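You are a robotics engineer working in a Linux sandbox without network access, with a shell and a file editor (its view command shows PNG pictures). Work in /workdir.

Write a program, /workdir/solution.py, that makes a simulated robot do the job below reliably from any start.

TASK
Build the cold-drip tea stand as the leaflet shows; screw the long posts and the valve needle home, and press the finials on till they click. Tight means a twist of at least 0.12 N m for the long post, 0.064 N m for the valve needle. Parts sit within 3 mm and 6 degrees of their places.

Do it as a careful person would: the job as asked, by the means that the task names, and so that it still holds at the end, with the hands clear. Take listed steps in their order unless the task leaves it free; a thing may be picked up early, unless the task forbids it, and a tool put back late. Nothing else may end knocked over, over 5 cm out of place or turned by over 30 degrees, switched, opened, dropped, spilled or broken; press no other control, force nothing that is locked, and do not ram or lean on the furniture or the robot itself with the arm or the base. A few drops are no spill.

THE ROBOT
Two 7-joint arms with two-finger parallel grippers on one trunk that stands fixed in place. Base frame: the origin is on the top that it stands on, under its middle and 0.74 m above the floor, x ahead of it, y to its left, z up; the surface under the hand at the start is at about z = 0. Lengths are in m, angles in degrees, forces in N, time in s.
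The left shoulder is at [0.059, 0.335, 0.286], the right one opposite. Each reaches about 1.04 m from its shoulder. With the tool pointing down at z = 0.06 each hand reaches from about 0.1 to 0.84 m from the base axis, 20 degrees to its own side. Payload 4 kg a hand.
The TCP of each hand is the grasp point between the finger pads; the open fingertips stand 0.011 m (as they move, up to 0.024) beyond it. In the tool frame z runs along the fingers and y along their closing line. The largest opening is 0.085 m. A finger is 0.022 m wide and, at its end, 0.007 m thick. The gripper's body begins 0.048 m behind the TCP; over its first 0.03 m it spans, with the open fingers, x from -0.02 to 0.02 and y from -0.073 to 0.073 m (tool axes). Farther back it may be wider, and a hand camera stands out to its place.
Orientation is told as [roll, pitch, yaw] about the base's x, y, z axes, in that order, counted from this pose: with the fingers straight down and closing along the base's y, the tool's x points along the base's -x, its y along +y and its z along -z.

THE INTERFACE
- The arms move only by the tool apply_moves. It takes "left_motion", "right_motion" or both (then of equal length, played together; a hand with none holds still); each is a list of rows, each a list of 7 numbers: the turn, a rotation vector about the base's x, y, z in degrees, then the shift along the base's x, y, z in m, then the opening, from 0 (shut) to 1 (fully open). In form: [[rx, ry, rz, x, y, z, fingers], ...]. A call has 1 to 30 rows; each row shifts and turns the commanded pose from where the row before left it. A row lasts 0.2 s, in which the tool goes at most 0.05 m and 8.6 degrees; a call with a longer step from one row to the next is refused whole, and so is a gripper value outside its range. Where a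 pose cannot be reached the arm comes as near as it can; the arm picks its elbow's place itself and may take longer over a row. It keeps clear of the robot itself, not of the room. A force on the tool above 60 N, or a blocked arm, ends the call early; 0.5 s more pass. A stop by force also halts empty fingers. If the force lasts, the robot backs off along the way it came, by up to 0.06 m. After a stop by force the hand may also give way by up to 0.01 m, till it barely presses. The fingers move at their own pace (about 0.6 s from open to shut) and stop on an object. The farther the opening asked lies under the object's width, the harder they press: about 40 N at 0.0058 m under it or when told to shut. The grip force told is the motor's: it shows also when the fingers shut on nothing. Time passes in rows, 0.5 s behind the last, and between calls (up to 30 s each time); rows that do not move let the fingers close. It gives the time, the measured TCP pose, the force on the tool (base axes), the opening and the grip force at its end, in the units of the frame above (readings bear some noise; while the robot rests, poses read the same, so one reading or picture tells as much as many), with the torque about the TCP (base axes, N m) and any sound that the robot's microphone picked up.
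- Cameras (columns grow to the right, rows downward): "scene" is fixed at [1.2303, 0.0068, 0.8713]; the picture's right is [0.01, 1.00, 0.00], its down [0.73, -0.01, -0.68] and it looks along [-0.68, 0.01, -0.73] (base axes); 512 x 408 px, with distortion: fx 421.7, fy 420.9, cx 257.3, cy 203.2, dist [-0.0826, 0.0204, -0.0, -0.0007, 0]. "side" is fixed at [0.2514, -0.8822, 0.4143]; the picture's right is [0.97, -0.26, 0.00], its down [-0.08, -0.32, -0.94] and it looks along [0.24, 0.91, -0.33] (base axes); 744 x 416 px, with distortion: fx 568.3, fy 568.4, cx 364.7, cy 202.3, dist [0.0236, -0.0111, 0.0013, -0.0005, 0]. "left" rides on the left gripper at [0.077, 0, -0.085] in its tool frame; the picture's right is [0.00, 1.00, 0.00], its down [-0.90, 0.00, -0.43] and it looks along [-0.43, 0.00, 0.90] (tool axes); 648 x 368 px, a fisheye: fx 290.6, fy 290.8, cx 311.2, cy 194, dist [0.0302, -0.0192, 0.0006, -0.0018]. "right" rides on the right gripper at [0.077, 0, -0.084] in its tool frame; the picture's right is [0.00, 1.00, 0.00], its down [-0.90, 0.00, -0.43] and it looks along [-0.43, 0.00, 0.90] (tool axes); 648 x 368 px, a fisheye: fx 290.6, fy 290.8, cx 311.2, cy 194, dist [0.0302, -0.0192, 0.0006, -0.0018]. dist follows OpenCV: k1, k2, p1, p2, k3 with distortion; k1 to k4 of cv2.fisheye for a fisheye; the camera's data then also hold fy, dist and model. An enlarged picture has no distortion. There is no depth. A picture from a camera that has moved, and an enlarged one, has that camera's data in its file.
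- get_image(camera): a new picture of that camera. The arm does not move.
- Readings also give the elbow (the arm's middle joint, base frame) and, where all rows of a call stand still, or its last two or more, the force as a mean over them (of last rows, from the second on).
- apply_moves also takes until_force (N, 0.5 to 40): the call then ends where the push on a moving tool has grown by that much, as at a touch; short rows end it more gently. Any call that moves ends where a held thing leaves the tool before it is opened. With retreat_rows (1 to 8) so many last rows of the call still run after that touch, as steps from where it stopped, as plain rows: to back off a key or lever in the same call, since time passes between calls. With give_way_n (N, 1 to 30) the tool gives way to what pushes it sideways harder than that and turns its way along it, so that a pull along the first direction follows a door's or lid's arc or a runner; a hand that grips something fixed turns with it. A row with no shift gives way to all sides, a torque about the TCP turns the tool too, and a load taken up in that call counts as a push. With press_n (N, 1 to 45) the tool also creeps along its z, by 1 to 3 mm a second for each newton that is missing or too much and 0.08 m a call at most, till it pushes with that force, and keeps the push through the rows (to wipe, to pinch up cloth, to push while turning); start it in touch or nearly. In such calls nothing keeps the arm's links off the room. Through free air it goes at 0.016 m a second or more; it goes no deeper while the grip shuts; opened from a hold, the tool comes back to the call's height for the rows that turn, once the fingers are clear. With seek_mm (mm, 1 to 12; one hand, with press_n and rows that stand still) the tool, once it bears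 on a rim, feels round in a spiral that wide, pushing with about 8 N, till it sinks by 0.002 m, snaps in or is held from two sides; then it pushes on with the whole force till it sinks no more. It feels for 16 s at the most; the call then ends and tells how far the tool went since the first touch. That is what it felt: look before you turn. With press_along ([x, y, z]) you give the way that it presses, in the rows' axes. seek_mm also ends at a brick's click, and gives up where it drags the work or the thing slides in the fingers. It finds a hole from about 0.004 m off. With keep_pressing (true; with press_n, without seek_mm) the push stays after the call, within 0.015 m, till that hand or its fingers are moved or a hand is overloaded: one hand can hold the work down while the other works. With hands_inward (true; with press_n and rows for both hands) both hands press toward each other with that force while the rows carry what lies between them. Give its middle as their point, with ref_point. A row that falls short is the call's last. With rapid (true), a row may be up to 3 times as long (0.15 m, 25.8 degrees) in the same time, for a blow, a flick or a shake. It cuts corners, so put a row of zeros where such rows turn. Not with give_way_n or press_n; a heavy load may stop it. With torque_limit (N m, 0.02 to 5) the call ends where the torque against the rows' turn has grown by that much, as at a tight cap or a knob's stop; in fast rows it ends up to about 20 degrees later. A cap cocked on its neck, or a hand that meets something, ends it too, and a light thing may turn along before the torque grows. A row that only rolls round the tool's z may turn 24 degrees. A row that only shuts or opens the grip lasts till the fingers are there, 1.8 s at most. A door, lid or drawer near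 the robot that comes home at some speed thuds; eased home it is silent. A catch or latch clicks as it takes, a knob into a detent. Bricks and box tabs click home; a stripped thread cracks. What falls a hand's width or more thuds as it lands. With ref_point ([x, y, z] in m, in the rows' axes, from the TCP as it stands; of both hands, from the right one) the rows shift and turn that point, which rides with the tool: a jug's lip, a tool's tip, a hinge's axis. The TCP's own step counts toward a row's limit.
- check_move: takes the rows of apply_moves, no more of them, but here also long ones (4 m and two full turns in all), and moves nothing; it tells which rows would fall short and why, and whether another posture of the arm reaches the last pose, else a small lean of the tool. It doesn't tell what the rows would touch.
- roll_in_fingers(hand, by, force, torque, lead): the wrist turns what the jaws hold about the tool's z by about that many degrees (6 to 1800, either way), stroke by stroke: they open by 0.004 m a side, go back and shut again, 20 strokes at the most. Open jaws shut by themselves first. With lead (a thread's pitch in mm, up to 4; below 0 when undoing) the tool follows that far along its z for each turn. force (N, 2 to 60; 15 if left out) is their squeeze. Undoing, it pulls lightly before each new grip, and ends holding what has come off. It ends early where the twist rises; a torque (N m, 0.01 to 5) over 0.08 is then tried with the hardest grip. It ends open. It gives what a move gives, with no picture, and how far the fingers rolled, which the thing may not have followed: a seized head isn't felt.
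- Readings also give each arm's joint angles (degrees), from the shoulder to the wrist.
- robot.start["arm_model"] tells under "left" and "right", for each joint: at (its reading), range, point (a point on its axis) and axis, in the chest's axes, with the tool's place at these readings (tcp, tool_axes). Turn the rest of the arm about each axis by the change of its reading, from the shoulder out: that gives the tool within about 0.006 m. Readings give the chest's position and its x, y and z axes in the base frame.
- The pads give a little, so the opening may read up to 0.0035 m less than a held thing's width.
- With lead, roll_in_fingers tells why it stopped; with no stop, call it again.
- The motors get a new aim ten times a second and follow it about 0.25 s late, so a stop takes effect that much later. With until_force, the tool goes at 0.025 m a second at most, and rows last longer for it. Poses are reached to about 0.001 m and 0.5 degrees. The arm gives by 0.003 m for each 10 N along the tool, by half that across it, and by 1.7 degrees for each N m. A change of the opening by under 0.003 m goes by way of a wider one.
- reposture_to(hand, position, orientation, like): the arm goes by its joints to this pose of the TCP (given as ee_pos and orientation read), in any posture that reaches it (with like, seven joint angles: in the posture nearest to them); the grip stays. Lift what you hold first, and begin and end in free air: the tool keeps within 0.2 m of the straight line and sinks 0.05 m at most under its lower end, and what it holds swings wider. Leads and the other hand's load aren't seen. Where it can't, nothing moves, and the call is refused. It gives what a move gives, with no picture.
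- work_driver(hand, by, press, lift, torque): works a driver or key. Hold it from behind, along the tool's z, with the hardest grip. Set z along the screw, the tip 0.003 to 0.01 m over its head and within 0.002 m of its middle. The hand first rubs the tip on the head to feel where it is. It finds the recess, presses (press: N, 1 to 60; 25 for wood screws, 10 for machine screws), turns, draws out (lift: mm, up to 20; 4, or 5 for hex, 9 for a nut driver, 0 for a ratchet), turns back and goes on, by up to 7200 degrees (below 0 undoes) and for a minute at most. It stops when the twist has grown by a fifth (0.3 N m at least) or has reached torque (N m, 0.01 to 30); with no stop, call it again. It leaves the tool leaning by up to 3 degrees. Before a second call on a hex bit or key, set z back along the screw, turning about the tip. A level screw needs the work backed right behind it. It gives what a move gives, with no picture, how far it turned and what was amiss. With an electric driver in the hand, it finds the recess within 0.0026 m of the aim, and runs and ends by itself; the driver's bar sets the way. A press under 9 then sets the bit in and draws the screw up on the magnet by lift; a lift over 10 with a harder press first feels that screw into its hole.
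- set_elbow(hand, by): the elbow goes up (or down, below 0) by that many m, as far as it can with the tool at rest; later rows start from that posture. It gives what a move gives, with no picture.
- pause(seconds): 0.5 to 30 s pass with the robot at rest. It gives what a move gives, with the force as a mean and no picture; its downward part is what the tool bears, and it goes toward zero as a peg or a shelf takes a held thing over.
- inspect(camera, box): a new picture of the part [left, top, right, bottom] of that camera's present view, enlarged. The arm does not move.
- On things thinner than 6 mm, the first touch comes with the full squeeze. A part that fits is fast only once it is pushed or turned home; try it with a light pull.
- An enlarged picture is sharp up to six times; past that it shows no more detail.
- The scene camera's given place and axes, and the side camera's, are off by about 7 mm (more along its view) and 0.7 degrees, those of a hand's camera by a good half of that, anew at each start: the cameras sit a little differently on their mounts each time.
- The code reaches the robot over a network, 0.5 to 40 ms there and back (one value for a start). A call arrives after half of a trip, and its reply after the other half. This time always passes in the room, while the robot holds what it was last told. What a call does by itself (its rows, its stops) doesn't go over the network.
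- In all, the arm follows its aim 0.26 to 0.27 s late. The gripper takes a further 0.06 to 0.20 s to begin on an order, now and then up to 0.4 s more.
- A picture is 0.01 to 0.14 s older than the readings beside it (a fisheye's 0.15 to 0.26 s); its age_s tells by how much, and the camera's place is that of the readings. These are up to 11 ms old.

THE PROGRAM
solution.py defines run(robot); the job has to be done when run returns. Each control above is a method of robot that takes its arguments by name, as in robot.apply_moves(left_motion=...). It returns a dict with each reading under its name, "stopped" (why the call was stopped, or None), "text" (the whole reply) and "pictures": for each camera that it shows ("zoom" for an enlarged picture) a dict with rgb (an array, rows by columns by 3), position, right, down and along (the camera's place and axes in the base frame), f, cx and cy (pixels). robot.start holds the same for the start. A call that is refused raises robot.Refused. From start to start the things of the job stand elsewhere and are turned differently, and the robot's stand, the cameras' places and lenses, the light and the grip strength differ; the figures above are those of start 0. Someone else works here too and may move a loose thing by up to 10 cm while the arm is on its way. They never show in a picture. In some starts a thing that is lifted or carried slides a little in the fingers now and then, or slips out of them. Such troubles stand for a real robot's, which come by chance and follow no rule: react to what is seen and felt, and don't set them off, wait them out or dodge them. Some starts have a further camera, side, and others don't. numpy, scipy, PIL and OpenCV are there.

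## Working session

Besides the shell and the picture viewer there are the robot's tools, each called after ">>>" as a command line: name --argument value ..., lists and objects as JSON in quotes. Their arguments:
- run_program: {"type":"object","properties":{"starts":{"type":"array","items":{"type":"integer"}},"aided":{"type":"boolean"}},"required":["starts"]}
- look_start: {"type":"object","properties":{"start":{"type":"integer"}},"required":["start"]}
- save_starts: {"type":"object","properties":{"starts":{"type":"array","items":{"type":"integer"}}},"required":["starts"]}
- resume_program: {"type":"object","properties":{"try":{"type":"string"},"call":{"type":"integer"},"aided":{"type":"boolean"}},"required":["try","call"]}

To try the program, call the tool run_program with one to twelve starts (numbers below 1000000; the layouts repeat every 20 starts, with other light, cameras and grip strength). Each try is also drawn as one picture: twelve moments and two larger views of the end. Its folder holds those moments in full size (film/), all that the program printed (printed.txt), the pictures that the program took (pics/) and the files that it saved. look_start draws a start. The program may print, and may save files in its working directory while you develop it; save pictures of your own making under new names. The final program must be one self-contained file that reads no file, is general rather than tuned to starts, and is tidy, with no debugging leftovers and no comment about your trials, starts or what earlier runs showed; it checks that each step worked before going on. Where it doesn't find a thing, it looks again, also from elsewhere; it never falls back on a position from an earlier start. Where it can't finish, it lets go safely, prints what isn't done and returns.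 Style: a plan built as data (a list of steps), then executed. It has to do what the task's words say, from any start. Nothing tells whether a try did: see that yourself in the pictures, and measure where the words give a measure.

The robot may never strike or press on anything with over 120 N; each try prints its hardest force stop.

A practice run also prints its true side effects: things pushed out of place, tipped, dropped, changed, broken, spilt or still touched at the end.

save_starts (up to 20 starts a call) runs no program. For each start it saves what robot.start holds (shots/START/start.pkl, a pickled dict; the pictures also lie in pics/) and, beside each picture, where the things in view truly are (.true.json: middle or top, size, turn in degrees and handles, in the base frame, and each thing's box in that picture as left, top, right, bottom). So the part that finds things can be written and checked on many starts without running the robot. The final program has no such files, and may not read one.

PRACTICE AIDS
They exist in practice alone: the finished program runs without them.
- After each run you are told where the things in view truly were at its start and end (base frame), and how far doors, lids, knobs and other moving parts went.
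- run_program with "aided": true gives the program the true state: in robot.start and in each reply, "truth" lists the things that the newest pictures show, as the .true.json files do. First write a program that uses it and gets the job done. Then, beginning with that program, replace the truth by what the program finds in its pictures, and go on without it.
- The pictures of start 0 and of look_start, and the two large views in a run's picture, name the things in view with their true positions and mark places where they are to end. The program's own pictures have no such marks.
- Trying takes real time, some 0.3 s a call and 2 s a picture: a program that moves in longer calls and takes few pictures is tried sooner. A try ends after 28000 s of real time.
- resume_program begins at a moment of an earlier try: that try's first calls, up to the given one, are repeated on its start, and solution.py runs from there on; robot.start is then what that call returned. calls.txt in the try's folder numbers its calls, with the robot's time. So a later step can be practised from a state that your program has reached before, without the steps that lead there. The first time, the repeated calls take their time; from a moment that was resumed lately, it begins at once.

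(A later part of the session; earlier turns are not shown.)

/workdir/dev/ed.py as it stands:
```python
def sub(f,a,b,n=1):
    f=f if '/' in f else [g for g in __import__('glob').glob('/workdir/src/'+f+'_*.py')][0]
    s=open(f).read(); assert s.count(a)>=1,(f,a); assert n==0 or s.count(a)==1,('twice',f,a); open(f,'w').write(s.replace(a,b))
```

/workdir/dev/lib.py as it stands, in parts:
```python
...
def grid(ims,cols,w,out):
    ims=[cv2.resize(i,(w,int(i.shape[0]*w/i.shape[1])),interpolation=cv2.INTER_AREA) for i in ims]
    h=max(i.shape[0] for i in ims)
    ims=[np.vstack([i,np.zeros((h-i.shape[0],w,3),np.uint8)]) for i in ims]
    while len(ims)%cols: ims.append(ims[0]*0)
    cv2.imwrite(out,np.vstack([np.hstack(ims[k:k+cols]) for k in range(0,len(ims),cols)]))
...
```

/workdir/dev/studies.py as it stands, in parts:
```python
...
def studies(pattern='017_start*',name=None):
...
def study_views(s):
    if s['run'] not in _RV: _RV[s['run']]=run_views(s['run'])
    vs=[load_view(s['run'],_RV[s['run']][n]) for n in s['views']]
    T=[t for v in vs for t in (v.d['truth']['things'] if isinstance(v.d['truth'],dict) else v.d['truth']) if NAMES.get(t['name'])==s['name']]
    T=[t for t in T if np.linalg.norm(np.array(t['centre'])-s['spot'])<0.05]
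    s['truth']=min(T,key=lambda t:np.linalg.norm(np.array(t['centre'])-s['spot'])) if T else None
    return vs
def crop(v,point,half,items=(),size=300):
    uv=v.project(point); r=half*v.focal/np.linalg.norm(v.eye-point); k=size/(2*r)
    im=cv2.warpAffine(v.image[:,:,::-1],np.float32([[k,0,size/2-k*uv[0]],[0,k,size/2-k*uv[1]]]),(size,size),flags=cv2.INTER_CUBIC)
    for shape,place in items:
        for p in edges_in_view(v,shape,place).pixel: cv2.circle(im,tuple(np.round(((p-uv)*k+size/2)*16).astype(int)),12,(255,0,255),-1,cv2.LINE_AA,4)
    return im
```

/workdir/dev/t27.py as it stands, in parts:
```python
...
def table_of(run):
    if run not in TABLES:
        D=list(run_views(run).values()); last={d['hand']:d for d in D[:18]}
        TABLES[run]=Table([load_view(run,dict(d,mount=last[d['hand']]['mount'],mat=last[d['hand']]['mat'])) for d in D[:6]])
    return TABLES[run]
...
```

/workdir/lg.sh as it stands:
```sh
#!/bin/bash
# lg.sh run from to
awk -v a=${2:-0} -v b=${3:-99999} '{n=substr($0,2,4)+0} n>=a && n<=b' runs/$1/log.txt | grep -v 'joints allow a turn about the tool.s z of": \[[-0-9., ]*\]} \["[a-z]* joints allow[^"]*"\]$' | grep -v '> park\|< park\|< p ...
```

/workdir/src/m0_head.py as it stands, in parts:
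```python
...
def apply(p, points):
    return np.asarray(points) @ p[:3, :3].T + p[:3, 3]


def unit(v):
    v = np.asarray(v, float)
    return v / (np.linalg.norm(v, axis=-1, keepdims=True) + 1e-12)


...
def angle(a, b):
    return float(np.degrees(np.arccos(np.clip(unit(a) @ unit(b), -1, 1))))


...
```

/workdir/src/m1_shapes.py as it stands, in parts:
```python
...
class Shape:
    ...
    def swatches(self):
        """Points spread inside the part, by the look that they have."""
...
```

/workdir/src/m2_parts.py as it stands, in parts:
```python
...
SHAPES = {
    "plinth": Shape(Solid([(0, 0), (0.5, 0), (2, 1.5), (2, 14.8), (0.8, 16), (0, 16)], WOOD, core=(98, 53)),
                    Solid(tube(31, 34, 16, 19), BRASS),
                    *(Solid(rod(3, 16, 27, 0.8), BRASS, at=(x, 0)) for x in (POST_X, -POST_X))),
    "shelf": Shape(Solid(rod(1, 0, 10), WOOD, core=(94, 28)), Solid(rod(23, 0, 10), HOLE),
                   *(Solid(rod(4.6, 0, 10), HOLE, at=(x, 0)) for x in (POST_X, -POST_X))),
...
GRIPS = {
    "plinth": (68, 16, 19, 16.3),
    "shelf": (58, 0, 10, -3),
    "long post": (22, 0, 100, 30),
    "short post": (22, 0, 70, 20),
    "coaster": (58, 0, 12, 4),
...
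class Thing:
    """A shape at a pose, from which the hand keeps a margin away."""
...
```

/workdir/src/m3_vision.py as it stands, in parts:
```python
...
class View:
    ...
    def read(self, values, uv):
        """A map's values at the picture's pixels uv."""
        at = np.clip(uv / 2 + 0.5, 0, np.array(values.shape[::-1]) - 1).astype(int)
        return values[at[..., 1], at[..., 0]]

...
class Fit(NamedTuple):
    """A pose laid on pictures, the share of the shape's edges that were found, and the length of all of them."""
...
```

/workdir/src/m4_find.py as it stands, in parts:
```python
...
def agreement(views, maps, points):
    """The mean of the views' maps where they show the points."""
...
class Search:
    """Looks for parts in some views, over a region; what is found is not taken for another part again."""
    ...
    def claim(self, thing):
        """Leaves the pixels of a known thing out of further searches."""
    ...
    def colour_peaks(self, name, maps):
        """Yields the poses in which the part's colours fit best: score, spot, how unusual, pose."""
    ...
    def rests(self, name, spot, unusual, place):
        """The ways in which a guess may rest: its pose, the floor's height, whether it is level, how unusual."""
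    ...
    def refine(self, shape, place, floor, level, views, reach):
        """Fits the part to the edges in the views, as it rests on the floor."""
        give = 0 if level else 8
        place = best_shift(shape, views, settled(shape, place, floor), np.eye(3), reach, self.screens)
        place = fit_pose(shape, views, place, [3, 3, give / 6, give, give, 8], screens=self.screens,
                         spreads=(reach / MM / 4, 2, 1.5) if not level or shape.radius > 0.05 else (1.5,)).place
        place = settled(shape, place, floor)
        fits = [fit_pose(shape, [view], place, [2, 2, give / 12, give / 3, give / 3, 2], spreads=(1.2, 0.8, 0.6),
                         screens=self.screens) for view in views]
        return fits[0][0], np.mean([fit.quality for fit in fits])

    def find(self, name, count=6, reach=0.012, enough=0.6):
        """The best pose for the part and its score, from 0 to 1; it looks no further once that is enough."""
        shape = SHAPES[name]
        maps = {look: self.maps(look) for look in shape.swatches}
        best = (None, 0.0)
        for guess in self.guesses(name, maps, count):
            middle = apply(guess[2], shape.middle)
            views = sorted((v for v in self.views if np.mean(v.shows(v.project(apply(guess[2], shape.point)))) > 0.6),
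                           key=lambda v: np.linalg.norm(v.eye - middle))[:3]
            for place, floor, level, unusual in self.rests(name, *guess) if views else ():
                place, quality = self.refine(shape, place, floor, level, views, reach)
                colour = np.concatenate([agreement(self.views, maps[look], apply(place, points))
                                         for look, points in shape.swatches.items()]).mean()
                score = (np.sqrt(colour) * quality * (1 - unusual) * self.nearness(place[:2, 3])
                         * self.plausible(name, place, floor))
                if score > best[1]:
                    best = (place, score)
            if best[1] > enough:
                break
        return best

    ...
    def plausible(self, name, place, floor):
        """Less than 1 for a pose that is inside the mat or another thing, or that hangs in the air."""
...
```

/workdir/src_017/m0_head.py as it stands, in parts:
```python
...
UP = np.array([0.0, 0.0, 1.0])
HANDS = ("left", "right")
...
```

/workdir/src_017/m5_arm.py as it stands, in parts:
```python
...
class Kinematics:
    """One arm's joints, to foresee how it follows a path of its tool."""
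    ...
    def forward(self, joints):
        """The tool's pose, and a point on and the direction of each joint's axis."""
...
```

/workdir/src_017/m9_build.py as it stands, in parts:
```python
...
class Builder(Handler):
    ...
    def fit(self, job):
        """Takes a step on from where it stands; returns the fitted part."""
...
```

```bash
cd /workdir && cat > dev/t28.py <<'E'
# all hypotheses of a study
exec(open('/workdir/dev/t27.py').read().split("S=studies")[0])
S=studies(sys.argv[1]+'_start*',name=sys.argv[2]); ims=[]
for k in map(int,sys.argv[3:]):
    s=S[k]; vs=study_views(s); t=s['truth']; spot=s['spot'][:2]; name=s['name']; shape=SHAPES[name]
    d=vs[-1].d; things=[Thing(n,p) for n,p in d['things'] if n in GRIPS]
    things=[x for x in things if not (x.name==s['name'] and np.linalg.norm(x.middle-s['spot'])<0.003)]
    built=things[len(things)-d['built']:] if d['built'] else []
    search=Search(vs,table_of(s['run']),spot-0.04,spot+0.04,0.002,[(b.shape,b.pose) for b in built])
    for x in things: search.claim(x)
    maps={look: search.maps(look) for look in shape.swatches}
    R=[]; t0=time.time()
    peaks=list(search.colour_peaks(name,maps))[::4]
    for sc,sp,un,place in peaks:
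        for p,floor,level,u in search.rests(name,sp,un,place):
            p,q=search.refine(shape,p,floor,level,vs,0.008)
            R.append((q,angle(place[:3,2],UP),p))
    R.sort(key=lambda r:-r[0])
    print(k,s['run'],len(vs),'views, true tilt',t['tilt'],t['foot_top_z'],f'{time.time()-t0:.1f}s')
    for cls in (0,30,90,158,180):
        q,_,p=[r for r in R if abs(r[1]-cls)<2][0]
        print(f"   T{cls}: q{q:.2f} ->T{angle(p[:3,2],UP):.0f} az{np.degrees(np.arctan2(p[1,2],p[0,2])):.0f} e{(apply(p,shape.middle)-t['centre'])*1000}")
    ims+=[crop(v,np.array(t['centre']),0.018,size=230) for v in (vs*3)[:3]]+[crop(v,np.array(t['centre']),0.018,[(shape,R[0][2])],size=230) for v in (vs*3)[:3]]
grid(ims,6,230,'pics/sv.png')
E
OMP_NUM_THREADS=1 python3 dev/t28.py 017 finial 20 23 24 26 32
```

```text
20 017_start111 3 views, true tilt 158 [-0.004, 0.025] 4.1s
   T0: q0.64 ->T0 az175 e[-0.5424 -0.3687 -0.15  ]
   T30: q0.82 ->T31 az18 e[2.2332 0.2003 3.7536]
   T90: q0.61 ->T92 az-165 e[-1.6856 -0.9081  0.8864]
   T158: q0.92 ->T159 az-148 e[-0.493  -0.5316  0.5137]
   T180: q0.67 ->T180 az-116 e[ 2.2239  1.023  -0.15  ]
23 017_start111 3 views, true tilt 158 [-0.004, 0.025] 4.4s
   T0: q0.68 ->T0 az78 e[ 2.8635  0.6904 -0.15  ]
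   T30: q0.83 ->T32 az19 e[2.9039 0.8977 3.76  ]
   T90: q0.59 ->T88 az1 e[3.7083 0.5547 1.1546]
   T158: q0.91 ->T159 az-149 e[0.3545 0.0968 0.4963]
   T180: q0.68 ->T180 az-113 e[ 3.0203  1.5685 -0.15  ]
24 017_start111 3 views, true tilt 158 [-0.004, 0.025] 4.0s
   T0: q0.69 ->T0 az36 e[ 3.3059  0.0109 -0.15  ]
   T30: q0.82 ->T30 az19 e[3.2844 0.2459 3.7057]
   T90: q0.61 ->T92 az45 e[3.6231 0.8806 0.9023]
   T158: q0.90 ->T159 az-152 e[ 0.6225 -0.2516  0.4815]
   T180: q0.66 ->T180 az-111 e[ 3.4241  1.1133 -0.15  ]
26 017_start115 3 views, true tilt 180 [0.0, 0.02] 4.9s
   T0: q0.81 ->T0 az45 e[-0.3716 -1.5592 -0.15  ]
   T30: q0.88 ->T28 az118 e[-0.7269 -0.5105  3.5939]
   T90: q0.63 ->T89 az15 e[-0.2467 -1.9439  0.9357]
   T158: q0.89 ->T166 az167 e[-2.3291  0.6036  0.4496]
   T180: q0.93 ->T180 az-117 e[-0.5287 -0.1692 -0.15  ]
32 017_start119 3 views, true tilt 158 [-0.004, 0.025] 5.1s
   T0: q0.61 ->T0 az-17 e[-0.9455 -0.0485 -0.15  ]
   T30: q0.68 ->T29 az85 e[-3.0572 -1.6852  3.5768]
   T90: q0.66 ->T90 az44 e[-1.5823 -0.6307  0.7974]
   T158: q0.87 ->T159 az13 e[-1.1749 -0.0369  0.5506]
   T180: q0.58 ->T180 az-50 e[-2.7474 -0.6216 -0.15  ]
```

View /workdir/pics/sv.png

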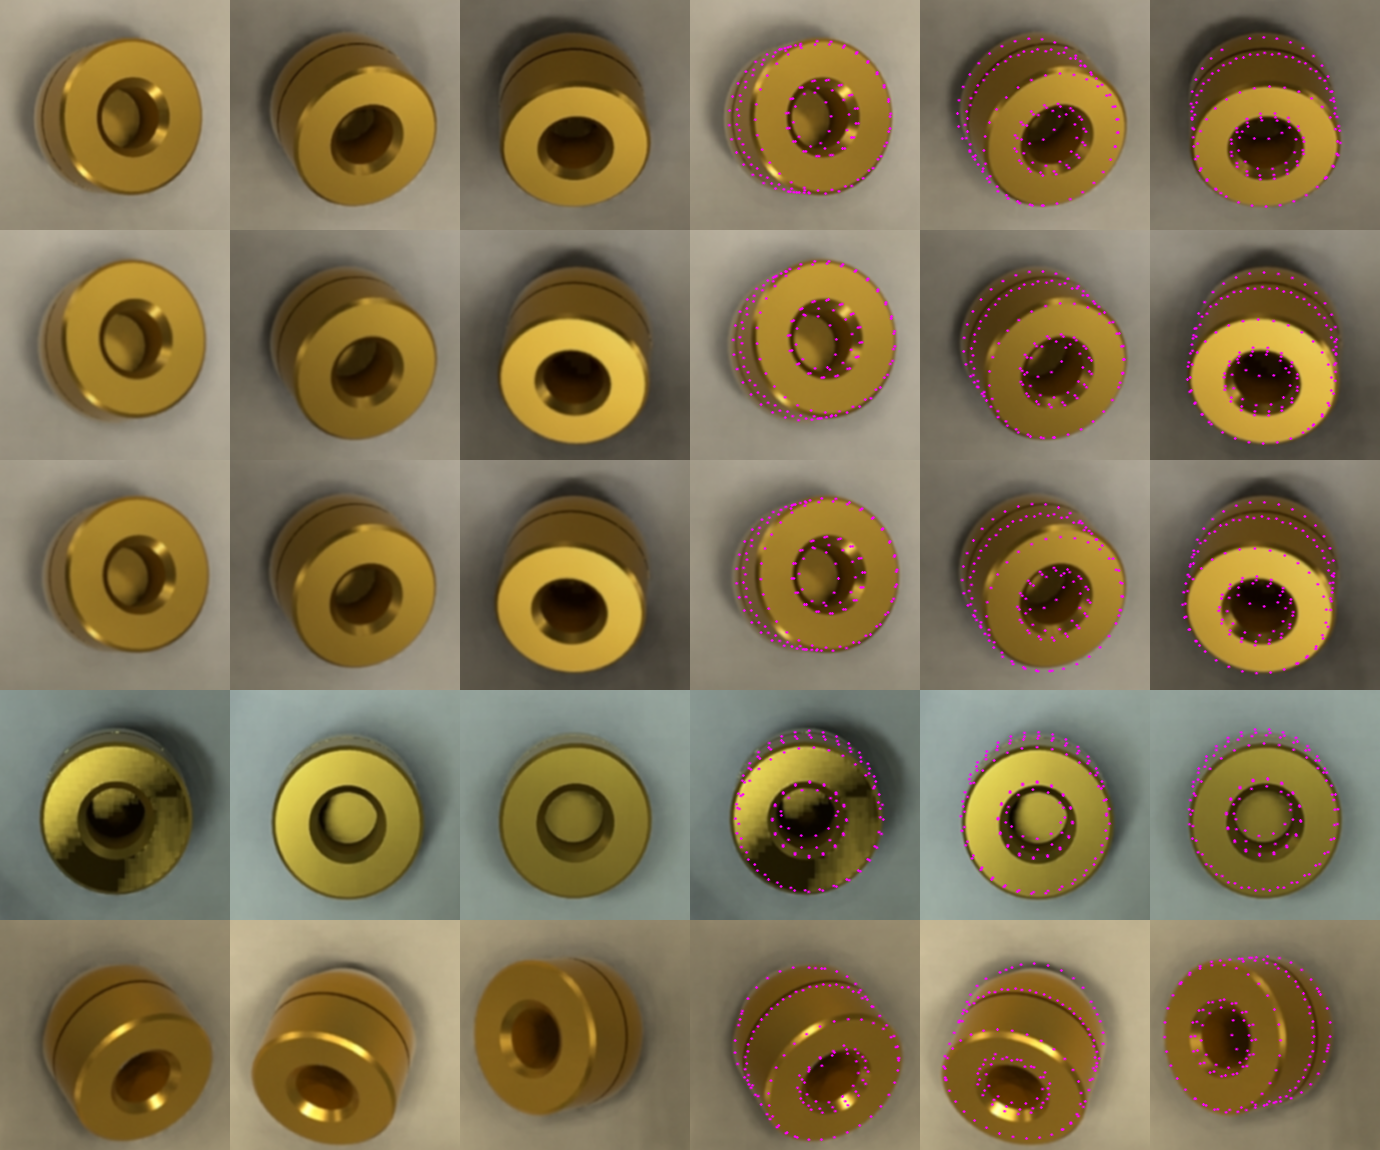

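```bash
cd /workdir && cat > /tmp/e.py <<'E'
exec(open('/workdir/dev/ed.py').read())
sub('m4','''        return fits[0][0], np.mean([fit.quality for fit in fits])''','''        return Fit(fits[0].place, *np.mean([fit[1:] for fit in fits], 0))''')
sub('m4','''                place, quality = self.refine(shape, place, floor, level, views, reach)''','''                place, quality, _ = self.refine(shape, place, floor, level, views, reach)''')
E
python3 /tmp/e.py; cat > dev/t29.py <<'E'
# all hypotheses of all studies -> pickle
exec(open('/workdir/dev/t27.py').read().split("S=studies")[0])
S=studies(sys.argv[1]+'_start*',name=sys.argv[2]); OUT=[]
for k in range(int(sys.argv[3]),len(S),2):
    s=S[k]; vs=study_views(s); t=s['truth']; spot=s['spot'][:2]; name=s['name']; shape=SHAPES[name]
    d=vs[-1].d; things=[Thing(n,p) for n,p in d['things'] if n in GRIPS]
    things=[x for x in things if not (x.name==s['name'] and np.linalg.norm(x.middle-s['spot'])<0.003)]
    built=things[len(things)-d['built']:] if d['built'] else []
    search=Search(vs,table_of(s['run']),spot-0.04,spot+0.04,0.002,[(b.shape,b.pose) for b in built])
    for x in things: search.claim(x)
    maps={look: search.maps(look) for look in shape.swatches}
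    R=[]
    for sc,sp,un,place in list(search.colour_peaks(name,maps))[::4]:
        for p,floor,level,u in search.rests(name,sp,un,place):
            f=search.refine(shape,p,floor,level,vs,0.008)
            col=np.concatenate([agreement(vs, maps[look], apply(f.place, points)) for look, points in shape.swatches.items()]).mean()
            R.append(dict(q=f.quality,L=f.length,col=col,cls=angle(place[:3,2],UP),tilt=angle(f.place[:3,2],UP),u=u,sc=sc,e=np.linalg.norm(apply(f.place,shape.middle)-t['centre'])*1000,pl=search.plausible(name,f.place,floor)))
    OUT.append((k,t['tilt'],R))
pickle.dump(OUT,open(f'/tmp/hyp{sys.argv[3]}.pkl','wb'))
E
OMP_NUM_THREADS=1 python3 dev/t29.py 017 finial 0 & OMP_NUM_THREADS=1 python3 dev/t29.py 017 finial 1; wait
cat > /tmp/h.py <<'E'
import pickle,numpy as np
D=sorted(pickle.load(open('/tmp/hyp0.pkl','rb'))+pickle.load(open('/tmp/hyp1.pkl','rb')),key=lambda d:d[0])
for k,T,R in D:
    line=f'{k:2d} T{T:3d} '
    for cls in (0,30,90,158,180):
        r=max((r for r in R if abs(r['cls']-cls)<2),key=lambda r:r['q']*r['col']**.5)
        line+=f"| {'*' if abs(r['tilt']-T)<6 else ' '}q{r['q']:.2f} L{r['L']*1000:3.0f} c{r['col']:.2f} "
    print(line)
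E
python3 /tmp/h.py
```

```text
 0 T  0 | *q0.97 L 84 c0.88 |  q0.95 L 95 c0.76 |  q0.70 L 94 c0.76 |  q0.79 L144 c0.77 |  q0.75 L135 c0.85 
 1 T  0 | *q0.96 L 79 c0.81 |  q0.95 L 87 c0.79 |  q0.69 L 92 c0.75 |  q0.73 L136 c0.82 |  q0.71 L136 c0.82 
 2 T  0 | *q0.92 L 77 c0.89 |  q0.93 L 89 c0.85 |  q0.70 L 90 c0.82 |  q0.76 L138 c0.91 |  q0.80 L134 c0.90 
 3 T  0 | *q0.91 L 80 c0.91 |  q0.93 L 88 c0.84 |  q0.68 L 95 c0.82 |  q0.75 L131 c0.89 |  q0.74 L126 c0.86 
 4 T  0 | *q0.99 L 81 c0.83 |  q0.96 L 94 c0.82 |  q0.72 L 98 c0.75 |  q0.69 L128 c0.82 |  q0.72 L125 c0.78 
 5 T  0 | *q0.91 L 78 c0.90 |  q0.91 L 82 c0.85 |  q0.68 L 86 c0.82 |  q0.80 L141 c0.86 |  q0.81 L133 c0.87 
 6 T  0 | *q0.99 L 83 c0.85 |  q0.95 L 90 c0.79 |  q0.69 L 87 c0.78 |  q0.68 L122 c0.82 |  q0.70 L125 c0.78 
 7 T  0 | *q0.93 L 83 c0.81 |  q0.89 L 84 c0.80 |  q0.70 L 90 c0.77 |  q0.73 L126 c0.82 |  q0.77 L133 c0.83 
 8 T 94 |  q0.66 L 80 c0.81 |  q0.68 L 92 c0.83 | *q0.96 L 94 c0.86 |  q0.58 L139 c0.83 |  q0.52 L133 c0.85 
 9 T 90 |  q0.74 L 82 c0.74 |  q0.74 L 90 c0.79 | *q0.98 L 99 c0.77 |  q0.59 L134 c0.73 |  q0.56 L120 c0.76 
10 T  0 | *q0.91 L 81 c0.76 |  q0.90 L 91 c0.78 |  q0.68 L 91 c0.71 |  q0.78 L137 c0.77 |  q0.77 L129 c0.79 
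11 T  0 | *q0.99 L 84 c0.77 |  q0.97 L 86 c0.81 |  q0.72 L 86 c0.74 |  q0.68 L138 c0.81 |  q0.72 L133 c0.79 
12 T  0 | *q0.96 L 86 c0.85 |  q0.98 L 89 c0.80 |  q0.68 L 89 c0.73 |  q0.76 L128 c0.79 |  q0.78 L128 c0.81 
13 T  0 | *q0.92 L 80 c0.83 |  q0.94 L 92 c0.80 |  q0.69 L 90 c0.69 |  q0.76 L135 c0.76 |  q0.77 L133 c0.81 
14 T  0 | *q0.98 L 87 c0.84 |  q0.90 L 87 c0.81 |  q0.71 L 83 c0.76 |  q0.76 L130 c0.83 |  q0.76 L131 c0.78 
15 T  0 | *q0.97 L 84 c0.86 |  q0.89 L 88 c0.81 |  q0.68 L 90 c0.76 |  q0.81 L139 c0.74 |  q0.75 L136 c0.84 
16 T 30 | *q0.91 L 86 c0.89 | *q0.98 L 89 c0.84 |  q0.64 L 91 c0.86 |  q0.74 L130 c0.91 |  q0.73 L125 c0.91 
17 T  0 | *q0.99 L 87 c0.76 |  q0.93 L 89 c0.78 |  q0.65 L 91 c0.70 |  q0.80 L134 c0.73 |  q0.81 L135 c0.79 
18 T158 |  q0.66 L 84 c0.83 |  q0.78 L 95 c0.74 |  q0.60 L 86 c0.80 | *q0.92 L135 c0.78 |  q0.68 L128 c0.84 
19 T158 |  q0.69 L 83 c0.83 |  q0.85 L 97 c0.78 |  q0.66 L 93 c0.75 | *q0.91 L140 c0.79 |  q0.69 L134 c0.85 
20 T158 |  q0.64 L 81 c0.75 |  q0.82 L 96 c0.74 |  q0.61 L 91 c0.80 | *q0.92 L142 c0.79 |  q0.67 L134 c0.87 
21 T158 |  q0.65 L 83 c0.85 |  q0.85 L 93 c0.75 |  q0.58 L 87 c0.81 | *q0.90 L142 c0.80 |  q0.64 L134 c0.85 
22 T158 |  q0.71 L 82 c0.83 |  q0.80 L 96 c0.75 |  q0.61 L 95 c0.78 | *q0.91 L144 c0.77 |  q0.73 L133 c0.87 
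23 T158 |  q0.68 L 86 c0.85 |  q0.83 L 93 c0.76 |  q0.59 L 95 c0.79 | *q0.91 L146 c0.77 |  q0.68 L129 c0.87 
24 T158 |  q0.69 L 84 c0.85 |  q0.82 L 93 c0.78 |  q0.61 L 96 c0.81 | *q0.90 L136 c0.78 |  q0.66 L126 c0.88 
25 T  0 | *q0.97 L 83 c0.82 |  q0.95 L 86 c0.75 |  q0.66 L 98 c0.75 |  q0.74 L134 c0.77 |  q0.73 L135 c0.81 
26 T180 |  q0.81 L 83 c0.79 |  q0.87 L 94 c0.80 |  q0.63 L 87 c0.74 |  q0.88 L134 c0.81 | *q0.93 L130 c0.79 
27 T 90 |  q0.70 L 79 c0.73 |  q0.81 L 82 c0.75 | *q0.99 L 93 c0.77 |  q0.61 L134 c0.82 |  q0.62 L126 c0.82 
28 T 90 |  q0.71 L 78 c0.75 |  q0.74 L 86 c0.80 | *q0.98 L 92 c0.83 |  q0.61 L137 c0.76 |  q0.60 L137 c0.78 
29 T 90 |  q0.75 L 83 c0.76 |  q0.75 L 81 c0.74 | *q0.98 L 96 c0.74 |  q0.63 L136 c0.77 |  q0.61 L141 c0.73 
30 T  0 | *q0.91 L 82 c0.81 |  q0.92 L 83 c0.77 |  q0.70 L 89 c0.74 |  q0.73 L132 c0.81 |  q0.68 L135 c0.80 
31 T  0 | *q0.94 L 80 c0.87 |  q0.90 L 89 c0.81 |  q0.69 L103 c0.75 |  q0.73 L136 c0.85 |  q0.76 L137 c0.86 
32 T158 |  q0.61 L 90 c0.71 |  q0.68 L 86 c0.77 |  q0.66 L 94 c0.78 | *q0.86 L139 c0.84 |  q0.58 L140 c0.82 
33 T 90 |  q0.72 L 92 c0.81 |  q0.74 L 99 c0.80 | *q0.98 L 97 c0.85 |  q0.62 L138 c0.70 |  q0.60 L135 c0.79 
```

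```bash
cd /workdir && grep -H -B4 "left the tool" runs/0*_start*/log.txt | cut -c1-230 | sed -e 's/  */ /g'; grep -H "SAY" runs/01[5-7]_start*/log.txt | sed -e 's/  */ /g' | cut -c6-150 | awk '{k=$1; sub(/:.*/,"",k); c[k]++; if (c[k]<=7) print}'
```

```text
runs/014_start0/log.txt-[ 63 848.0] < confirm left finial(536.3,104.5,216.0 z=(-0.000,-0.000,1.000) h-166.0)s0.84 = True cpu0.1
runs/014_start0/log.txt-[ 63 848.0] truth brass finial [ 0.6 1.1 -0. ] yaw -145.0 tilt 0 z [0.216, 0.236]
runs/014_start0/log.txt-[ 64 851.5] apply L n14 d[ 0.9 -0.1 -65.9] {'until_force': 4.0} -> [537.4 104.4 242.1] [ -0.4 0.1 -166.4] w39.9 g0 F[ 0. -0.3 -0.1] Tz0.04 
runs/014_start0/log.txt-[ 65 852.8] apply L n2 d[0. 0. 0.] -> [537.4 104.5 242.3] [ -0.5 -0.4 -166.4] w21.8 g40 F[-0.2 -0.6 0.6] Tz0.02 
runs/014_start0/log.txt:[ 66 854.9] apply L n9 d[ 0. 0. 65.] -> [537.6 104.4 284.7] [ -0.2 0. -166.4] w0.0 g32 F[0.6 0.4 1.7] Tz0.00 STOP stopped in row 8 (left hand): the held thing left the tool; the commanded pos
--
runs/014_start0/log.txt-[ 242 1221.1] < confirm right finial(328.6,-54.5,10.0 z=(0.000,-0.000,1.000) h-0.0)s0.93 = True cpu0.1
runs/014_start0/log.txt-[ 242 1221.1] truth brass finial [0.8 0. 0. ] yaw -96.0 tilt 0 z [0.01, 0.03]
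runs/014_start0/log.txt-[ 243 1224.4] apply R n13 d[ -0.9 0.9 -63.9] {'until_force': 4.0} -> [328. -53.1 36.8] [ -0.2 0.3 -90.2] w39.5 g0 F[0.7 0.2 0. ] Tz0.03 
runs/014_start0/log.txt-[ 244 1225.8] apply R n2 d[0. 0. 0.] -> [327.9 -53.3 37.8] [ -0.2 0.3 -90.2] w21.6 g40 F[ 1.1 -0.2 0. ] Tz0.02 
runs/014_start0/log.txt:[ 245 1228.3] apply R n9 d[ 0. 0. 65.] -> [328.2 -53.3 102.9] [ -0.2 0.3 -90.2] w0.0 g32 F[0.1 0.3 0. ] Tz-0.01 STOP stopped in row 9 (right hand): the held thing left the tool; the commanded po
--
runs/017_start103/log.txt-[ 110 211.3] apply L n2 d[0. 0. 6.] -> [465.6 83.3 121.5] [ 0. -0.3 63.3] w33.5 g0 F[-0.4 -0.3 -0.6] Tz0.02 
runs/017_start103/log.txt-[ 111 215.5] apply L n11 d[ 0.3 -6.5 3. ] {'rapid': True} -> [466.3 78. 123. ] [ 0. -0.5 -81.1] w33.5 g0 F[-0.4 0.6 -0.8] Tz0.02 
runs/017_start103/log.txt-[ 112 216.2] apply L n1 d[-2.2 -5.7 0.2] -> [464.4 70.9 123.3] [ 0. 0.3 -81.6] w33.5 g0 F[-0.2 -0.2 0.8] Tz-0.03 
runs/017_start103/log.txt-[ 113 217.2] apply L n2 d[ 0.3 -1.4 0.1] -> [467.9 70.7 124.3] [ 0.4 0.3 -81.7] w18.9 g27 F[ 6.2 1.1 -0.5] Tz-0.07 
runs/017_start103/log.txt:[ 114 218.9] apply L n30 d[0. 0. 0.] {'press_n': np.float64(10.0), 'torque_limit': 0.17} -> [464.6 65.2 118.5] [ 0.3 -0.1 -84.4] w0.1 g22 F[-0.2 -0.5 -0.6] Tz0.00 STOP stopped in row 6 (left han
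--
runs/017_start106/log.txt-[ 283 543.8] < confirm left beaker(516.4,-106.1,10.0 z=(0.000,-0.000,1.000) h0.2)s0.62 = True cpu0.1
runs/017_start106/log.txt-[ 283 543.8] truth white beaker [-0.5 1.2 -0.1] yaw -110.0 tilt 0 z [0.01, 0.074]
runs/017_start106/log.txt-[ 284 547.1] apply L n13 d[ 0.1 -0.6 -64.7] {'until_force': 4.0} -> [ 516.5 -105.8 65.9] [ -0.2 -0.3 -130.6] w71.9 g0 F[1. 0.2 0.9] Tz0.02 
runs/017_start106/log.txt-[ 285 548.6] apply L n2 d[0. 0.4 0.1] -> [ 516.6 -105.6 66.2] [ -0.1 -0.3 -130.6] w54.0 g39 F[-0.6 -0.3 0.7] Tz0.04 
runs/017_start106/log.txt:[ 286 551.3] apply L n8 d[ 0. 0. 65.] -> [ 516.7 -105.5 132.5] [ -0.4 -0.3 -130.6] w0.2 g32 F[0.5 0.4 0.3] Tz0.02 STOP stopped in row 8 (left hand): the held thing left the tool; the commande
--
runs/017_start111/log.txt-[ 223 498.4] apply L n8 d[ 0. 0. 65.] -> [594.7 8.4 99.7] [ -0.2 0. -106.2] w57.2 g33 F[-0.2 0.6 -1.2] Tz-0.02 
runs/017_start111/log.txt-[ 223 498.4] < pick = True cpu0.1
runs/017_start111/log.txt-[ 223 498.4] < fetch = None cpu2.8
runs/017_start111/log.txt-[ 223 498.4] > insert job(st0 m0 t0)
runs/017_start111/log.txt:[ 225 500.8] apply L n12 d[-112.7 45.6 -28.1] -> [484.1 52.3 178.5] [ 0.2 -0.1 -104.7] w0.0 g27 F[0. 0.5 0.3] Tz-0.01 STOP stopped in row 9 (left hand): the held thing left the tool; the 
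015_start0/log.txt:[ 161 1225.6] SAY The stand is built.
017_start100/log.txt:[ 299 597.6] SAY coaster: it is not to be seen
017_start100/log.txt:[ 432 769.0] SAY coaster: it is not to be seen
017_start100/log.txt:[ 565 928.1] SAY coaster: it is not to be seen
017_start100/log.txt:[ 698 1111.3] SAY coaster: it is not to be seen
017_start100/log.txt:[ 822 1261.8] SAY coaster: it is not to be seen
017_start101/log.txt:[ 500 919.2] SAY finial: there is no way to its place
017_start101/log.txt:[ 640 1185.0] SAY The stand is built.
017_start102/log.txt:[ 361 701.5] SAY finial: there is no way to its place
017_start102/log.txt:[ 361 701.5] SAY finial: there is no way to its place
017_start102/log.txt:[ 361 701.5] SAY finial: there is no place to set it down
017_start102/log.txt:[ 361 701.5] SAY finial: there is no place to set it down
017_start102/log.txt:[ 361 701.5] SAY finial: there is no place to set it down
017_start102/log.txt:[ 361 701.5] SAY finial: there is no place to set it down
017_start102/log.txt:[ 361 701.5] SAY finial: there is no place to set it down
017_start103/log.txt:[ 114 218.9] SAY long post: it slipped out of the fingers
017_start103/log.txt:[ 169 337.3] SAY long post: it does not go in
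017_start103/log.txt:[ 187 363.3] SAY long post: the fingers did not close on it
017_start103/log.txt:[ 200 377.7] SAY long post: no hand gets hold of it from above
017_start103/log.txt:[ 213 389.9] SAY long post: no hand gets hold of it from above
017_start103/log.txt:[ 226 402.1] SAY long post: no hand gets hold of it from above
017_start103/log.txt:[ 233 406.5] SAY long post: no hand gets hold of it from above
017_start106/log.txt:[ 286 551.3] SAY beaker: it slipped out of the fingers
017_start106/log.txt:[ 598 1042.5] SAY finial: the fingers met something
017_start106/log.txt:[ 792 1392.3] SAY The stand is built.
017_start107/log.txt:[ 55 101.8] SAY plinth: the left arm did not get through (stopped in row 8 (left hand): the arm was blocked; the commanded p
017_start107/log.txt:[ 55 101.8] SAY plinth: there is no place to set it down
017_start107/log.txt:[ 55 101.8] SAY plinth: there is no place to set it down
017_start107/log.txt:[ 55 101.8] SAY plinth: there is no place to set it down
017_start107/log.txt:[ 55 101.8] SAY plinth: there is no place to set it down
017_start107/log.txt:[ 55 101.8] SAY plinth: there is no place to set it down
017_start107/log.txt:[ 55 101.8] SAY plinth: there is no place to set it down
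017_start108/log.txt:[ 478 908.1] SAY The stand is built.
017_start111/log.txt:[ 143 305.2] SAY long post: it does not go in
017_start111/log.txt:[ 151 329.4] SAY long post: it does not go in
017_start111/log.txt:[ 225 500.8] SAY coaster: it slipped out of the fingers
017_start111/log.txt:[ 385 733.6] SAY coaster: it is not to be seen
017_start111/log.txt:[ 536 931.7] SAY coaster: it is not to be seen
017_start111/log.txt:[ 670 1092.1] SAY coaster: it is not to be seen
017_start111/log.txt:[ 802 1270.2] SAY coaster: it is not to be seen
017_start115/log.txt:[ 205 428.7] SAY coaster: there is no way to its place
017_start115/log.txt:[ 205 428.7] SAY coaster: there is no way to its place
017_start115/log.txt:[ 462 832.6] SAY finial: there is no way to its place
017_start115/log.txt:[ 500 894.3] SAY finial: it does not click
017_start115/log.txt:[ 512 904.2] SAY finial: the stand was not seen in its place
017_start115/log.txt:[ 524 932.7] SAY finial: it does not click
017_start115/log.txt:[ 536 949.0] SAY finial: it does not click
017_start119/log.txt:[ 295 577.4] SAY coaster: there is no way to its place
017_start119/log.txt:[ 295 577.4] SAY coaster: there is no way to its place
017_start119/log.txt:[ 531 951.4] SAY short post: the fingers did not close on it
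017_start119/log.txt:[ 718 1292.4] SAY needle: no hand gets hold of it from above
017_start119/log.txt:[ 725 1296.0] SAY needle: no hand gets hold of it from above
017_start119/log.txt:[ 732 1299.7] SAY needle: no hand gets hold of it from above
017_start119/log.txt:[ 739 1303.3] SAY needle: no hand gets hold of it from above
```

```bash
cd /workdir && cat > /tmp/q7.py <<'E'
exec(open('/workdir/dev/lib.py').read())
start=pickle.load(open('/workdir/shots/0/start.pkl','rb'))
rng=np.random.default_rng(0)
for h in HANDS:
    K=Kinematics(start,h); print(start['arm_model'][h]['range'])
    for _ in range(8):
        q=np.radians([rng.uniform(-40,40),rng.uniform(0,60),0,rng.uniform(40,120),rng.uniform(-60,60),rng.uniform(30,100),rng.uniform(-170,170)])
        tool=K.forward(q)[0]
        to_wrist = tool[:3, 3] - K.HAND * tool[:3, 2] - K.shoulder
        span = np.linalg.norm(to_wrist); out = to_wrist / span
        along = (K.UPPER_ARM ** 2 - K.FOREARM ** 2 + span ** 2) / (2 * span)
        elbow = along * out + np.sqrt(K.UPPER_ARM ** 2 - along ** 2) * unit(UP - out[2] * out)
        forearm, way = unit(to_wrist - elbow), tool[:3, 2]
        print(h,np.degrees(q).round(),round(angle(tool[:3,0],forearm-way*(way@forearm))))
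E
python3 /tmp/q7.py; W=230 ./lg.sh 017_start100 176 232 | grep -v "truth\|fit \|held" | head -70
```

```text
[[-175.0, 175.0], [-126.0, 126.0], [-175.0, 175.0], [2.0, 145.0], [-175.0, 175.0], [-117.0, 117.0], [-175.0, 175.0]]
left [ 11.  16.   0.  43. -58.  87. 140.] 140
left [   9.   44.    0.   83.   52.   87. -169.] 169
left [ 29.   2.   0.  98. -39.  90.  14.] 13
left [-16.  25.   0.  42. -45.  77.  50.] 49
left [  9.  23.   0. 120.  58.  78.  51.] 51
left [ 15.  23.   0.  51.  27.  67. -65.] 65
left [ -1.  53.   0. 115. -17.  70. -61.] 61
left [ 8. 20.  0. 71. 47. 46. 42.] 41
[[-175.0, 175.0], [-126.0, 126.0], [-175.0, 175.0], [2.0, 145.0], [-175.0, 175.0], [-117.0, 117.0], [-175.0, 175.0]]
right [ -33.   50.    0.  103.  -31.   91. -150.] 150
right [ -13.    9.    0.   76.   36.   46. -152.] 153
right [-8. 12.  0. 47. 10. 51. 58.] 57
right [-24.  57.   0.  69. -47.  74. 145.] 145
right [ -5.  57.   0.  80.  -9.  73. 168.] 168
right [ 36.  28.   0. 101.  -0.  67.  97.] 97
right [-7. 44.  0. 97. 52. 38. 78.] 77
right [ 34.  58.   0.  41.  44.  99. 155.] 156
[ 176 378.0] apply L n2 d[ 0.2 -1. -1.1] -> [423.7 -0.4 121.5] [ -0.6 0.2 -96.3] w22.0 g43 F[-9.4 0.3 2.3] Tz0.06 
[ 177 384.8] apply L n30 d[0. 0. 0.] {'press_n': np.float64(10.0), 'torque_limit': 0.17} -> [426.1 4.5 120.8] [ 0.5 -0.3 56.3] w21.6 g43 F[-7.1 7.2 9. ] Tz0.15 
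[ 177 384.8] < twist 208 8 10.000 0.170 = [207.397,False]
[ 178 385.7] apply L n2 d[0. 0. 6.] -> [428.6 0.3 123.3] [ 0.2 0.1 55.8] w33.3 g0 F[ 0.9 -0.4 0. ] Tz0.01 
[ 179 389.6] apply L n11 d[ 1.8 -2.5 1.6] {'rapid': True} -> [430.1 -2.6 125.8] [ -0.5 0.5 -100.4] w33.5 g1 F[-1.7 0.2 1.1] Tz-0.05 
[ 180 390.4] apply L n1 d[-2.2 4.6 -3.4] -> [428.6 2.2 121.8] [ 0.1 -0.3 -99.7] w33.4 g0 F[ 0.2 0.2 -0.1] Tz-0.02 
[ 181 391.3] apply L n2 d[ 0.7 0.2 -0.6] -> [425. 2.8 121.7] [ -0.3 -0.4 -99.7] w21.6 g43 F[-8.2 2.1 4.1] Tz0.01 
[ 182 393.0] apply L n30 d[0. 0. 0.] {'press_n': np.float64(10.0), 'torque_limit': 0.17} -> [425. 2.8 121.6] [ -0.2 -0.8 -101.7] w21.6 g43 F[-0.5 0.7 1.2] Tz-0.15 STOP  6 (left hand): the torque grew by the amount asked; the comma
[ 182 393.0] < twist 208 8 10.000 0.170 = [2.002,True]
[ 183 394.1] apply L n2 d[0. 0. 0.] -> [425. 2.8 121.5] [ -0.2 -0.8 -101.2] w33.2 g0 F[ 0.1 -1. 0.2] Tz0.00 
[ 184 395.4] apply L n3 d[ 2.9 -0.8 0.8] {'rapid': True} -> [427.6 2.3 121.8] [ 0.1 0.1 -68.9] w33.2 g0 F[-0.2 -0.7 0.8] Tz-0.05 
[ 185 396.4] apply L n2 d[-0.3 0.3 -0.6] -> [425.2 1.4 122.1] [ -0.3 0.1 -69. ] w22.2 g43 F[-3.6 -1.3 1.6] Tz-0.02 
[ 186 398.0] apply L n30 d[0. 0. 0.] {'press_n': np.float64(10.0), 'torque_limit': 0.17} -> [425.1 1.4 122. ] [ -0.2 0. -69.8] w22.2 g43 F[-0.2 0.3 0.8] Tz-0.17 STOP  6 (left hand): the torque grew by the amount asked; the command
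[ 186 398.0] < twist 208 3 10.000 0.170 = [0.801,True]
[ 186 398.0] < screw_home = None
[ 187 399.4] apply L n2 d[0. 0. 0.] -> [425.1 1.4 122. ] [ -0.2 0. -69.8] w34.5 g0 F[ 0.6 -0.2 -0.4] Tz-0.01 
[ 188 402.1] apply L n11 d[ 0. 0. 98.] -> [425.3 1.7 220.4] [ -0.2 0. -69.8] w34.5 g0 F[-0.4 0. 0. ] Tz0.00 
[ 190 403.3] apply L n3 d[ 16.6 -36.2 5. ] -> [443.5 -33.8 225.3] [ -0.2 0. -69.7] w34.5 g0 F[-0.5 0.9 0.2] Tz0.03 
[ 191 403.3] look left [428. 3. 150.] r110 dist175 f404
[ 191 403.3] < measure_seat job(st4 m0 t1458) view191 (427.8,2.7,30.0 h-47.1) = (426.7,1.8,26.0 h42.5)
[ 191 403.3] < carry_out = True cpu5.3
[ 191 403.3] > carry_out coaster@0,16
[ 191 403.3] > fetch job(st0 m0 t0)
[ 191 403.3] < choose_grasp [coaster(802.1,95.9,10.0 h-0.3)s0.53] list7 list24 0.020 = None
[ 191 403.3] > reposition coaster(802.1,95.9,10.0 h-0.3)s0.53
[ 191 403.3] < choose_grasp [coaster(802.1,95.9,10.0 h-0.3)s0.53] list15 list192 0.040 = None cpu146.7
[ 193 436.8] apply L n14 d[ 30. 489.4 166.8] -> [471. 453.3 392.2] [ 0. 0.1 -163. ] w34.5 g0 F[-0.1 -0.7 0.2] Tz-0.02 
[ 194 440.5] repos L n1 d[0 0 0] -> [471.4 454.4 392.1] [ 0. 0. -162.8] w34.5 g0 F[ 0.2 -0.3 1.4] Tz0.03 
[ 196 445.9] apply R n24 d[ 326.2 542.9 -293.7] -> [800. 90.1 98.1] [ 0. -49.7 60.1] w75.8 g0 F[ 0.4 -0.8 -0.5] Tz0.01 
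[ 197 445.9] look right [802. 96. 16.] r50 dist154 f808
[ 197 445.9] < confirm right coaster(802.1,95.9,10.0 h-0.3)s0.53 = True
[ 198 449.5] apply R n15 d[ -2.2 -3.8 -65.1] {'until_force': 4.0} -> [798.5 85.8 34. ] [ 0.2 -50.1 60.4] w75.8 g0 F[ 0.3 0.3 -0.4] Tz0.01 
[ 199 451.0] apply R n2 d[ 0.7 -0.5 1. ] -> [799.2 85.9 34.9] [ 0.3 -50.1 60.3] w58.0 g43 F[-0.9 -0.7 -0.2] Tz0.00 
[ 200 453.1] apply R n8 d[ 0. 0. 65.] -> [798.8 85.5 101. ] [ 0.2 -50.2 60.4] w58.0 g43 F[-0.2 -0.3 0.9] Tz-0.01 
[ 200 453.1] > set_down right list20
[ 202 460.7] apply R n30 d[-286.6 -131.9 88.2] -> [513.4 -47.6 187.9] [ -29.5 24.2 -122. ] w58.0 g43 F[-0.1 -0.3 -0.1] Tz-0.03 
[ 203 464.3] apply R n15 d[-110.2 -50.7 -100. ] -> [402.5 -99.7 86.4] [ 0.3 40. -44.9] w58.0 g43 F[ 0.4 0.5 -0.3] Tz0.02 
[ 204 464.3] look right [360. -55. 59.] r110 dist164 f375
[ 204 464.3] < hover right list20 0.040 = [(355.8,-50.8,39.0 z=(0.707,-0.707,-0.000) h-107.0),view204] cpu1.1
[ 205 466.7] apply R n9 d[-28.9 29. 0.5] {'until_force': 4.0} -> [373.5 -69.9 88.6] [ 0.4 39.2 -44.9] w58.0 g42 F[-0.1 0.4 0.3] Tz0.00 
[ 206 468.6] apply R n7 d[ 0. 0. -32.] {'until_force': 4.0} -> [374.5 -69.7 56.9] [ 0.3 39.3 -45. ] w58.0 g42 F[-0.6 -0.3 0.4] Tz-0.04 
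[ 207 470.2] apply R n10 d[ 0. 0. -20.] {'until_force': np.float64(3.3)} -> [374.3 -69.9 49. ] [ 0.3 39.3 -45. ] w58.0 g43 F[ 0.5 -0.2 0.5] Tz0.00 STOP  6 (right hand)
[ 208 471.4] apply R n2 d[0. 0. 0.] -> [374.3 -69.9 49. ] [ 0.3 39.3 -44.9] w70.3 g0 F[-0.5 0.3 -0.1] Tz0.00 
[ 209 473.5] apply R n8 d[ 0. 0. 65.] -> [373.7 -69.8 114.6] [ 0.3 39.3 -44.9] w70.3 g0 F[0.1 0. 0.9] Tz0.00 
[ 209 473.5] < set_down = None cpu1.1
[ 209 473.5] < reposition = None cpu152.4
[ 209 473.5] > study coaster(357.4,-52.9,39.0 z=(0.707,-0.707,-0.000) h-107.0)s0.53
[ 211 475.3] apply R n6 d[ 15.6 -15.5 40. ] -> [389.5 -85.1 155.4] [ 0.1 -0.1 -44.9] w70.3 g0 F[ 0.2 -0.4 -0.3] Tz0.06 
[ 212 475.3] look right [362. -57. 39.] r70 dist215 f845
[ 214 477.9] apply R n10 d[ 8. 45.2 0. ] -> [397.8 -39.1 154.2] [ 0.2 -0.1 25.1] w70.3 g0 F[ 0. 0.4 -0.6] Tz0.03 
[ 215 477.9] look right [362. -57. 39.] r70 dist214 f837
[ 217 484.8] apply R n30 d[-91.3 -89. 0. ] -> [ 304.9 -128.6 155. ] [ 0.1 -0.2 166.4] w70.3 g0 F[0.4 0.1 0.7] Tz-0.02 
[ 218 487.3] apply R n10 d[ 51.6 111.9 0. ] -> [357.3 -16.7 154.4] [ 0.1 0. 94.9] w70.3 g0 F[ 0.1 0. -0.4] Tz0.01 
[ 219 487.3] look right [362. -57. 39.] r70 dist214 f839
[ 219 487.3] < study = None
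[ 219 487.3] found coaster(357.4,-52.9,39.0 z=(0.707,-0.707,-0.000) h-107.0)s0.00 tilt90
[ 219 487.3] > take_stock 
[ 221 491.0] apply R n14 d[-198.1 -162.7 206. ] -> [ 158.2 -179.5 359.6] [ 0.1 0.1 -179.7] w70.3 g0 F[-0.6 0.8 0.2] Tz0.00 
[ 222 491.0] look right [ 200. -180. 0.] r1000 dist457 f324
[ 224 493.4] apply R n8 d[260. 0. 0.] -> [ 419.8 -181.8 360.1] [ 0.2 0. -179.7] w70.3 g0 F[0.2 0.4 0.5] Tz0.01 
[ 225 493.4] look right [ 460. -180. 0.] r1000 dist457 f324
[ 227 495.3] apply R n6 d[170.6 -21. -22.3] -> [ 590.3 -201.5 338.6] [ -3.1 14.4 179.8] w70.3 g0 F[ 0.5 0. -0.8] Tz-0.01 
[ 228 495.3] look right [ 720. -180. 0.] r1000 dist458 f324
[ 230 497.7] apply R n9 d[-119. -253.5 54.1] -> [ 468.3 -456.2 393.2] [ 0.2 0.2 163.1] w70.3 g0 F[-0.1 -0.2 0.6] Tz-0.02 
[ 231 500.6] repos R n1 d[0 0 0] -> [ 471.2 -454.9 391.6] [ -0.1 -0.1 163.2] w70.3 g0 F[ 0.7 -0.9 -0.8] Tz0.01 
```

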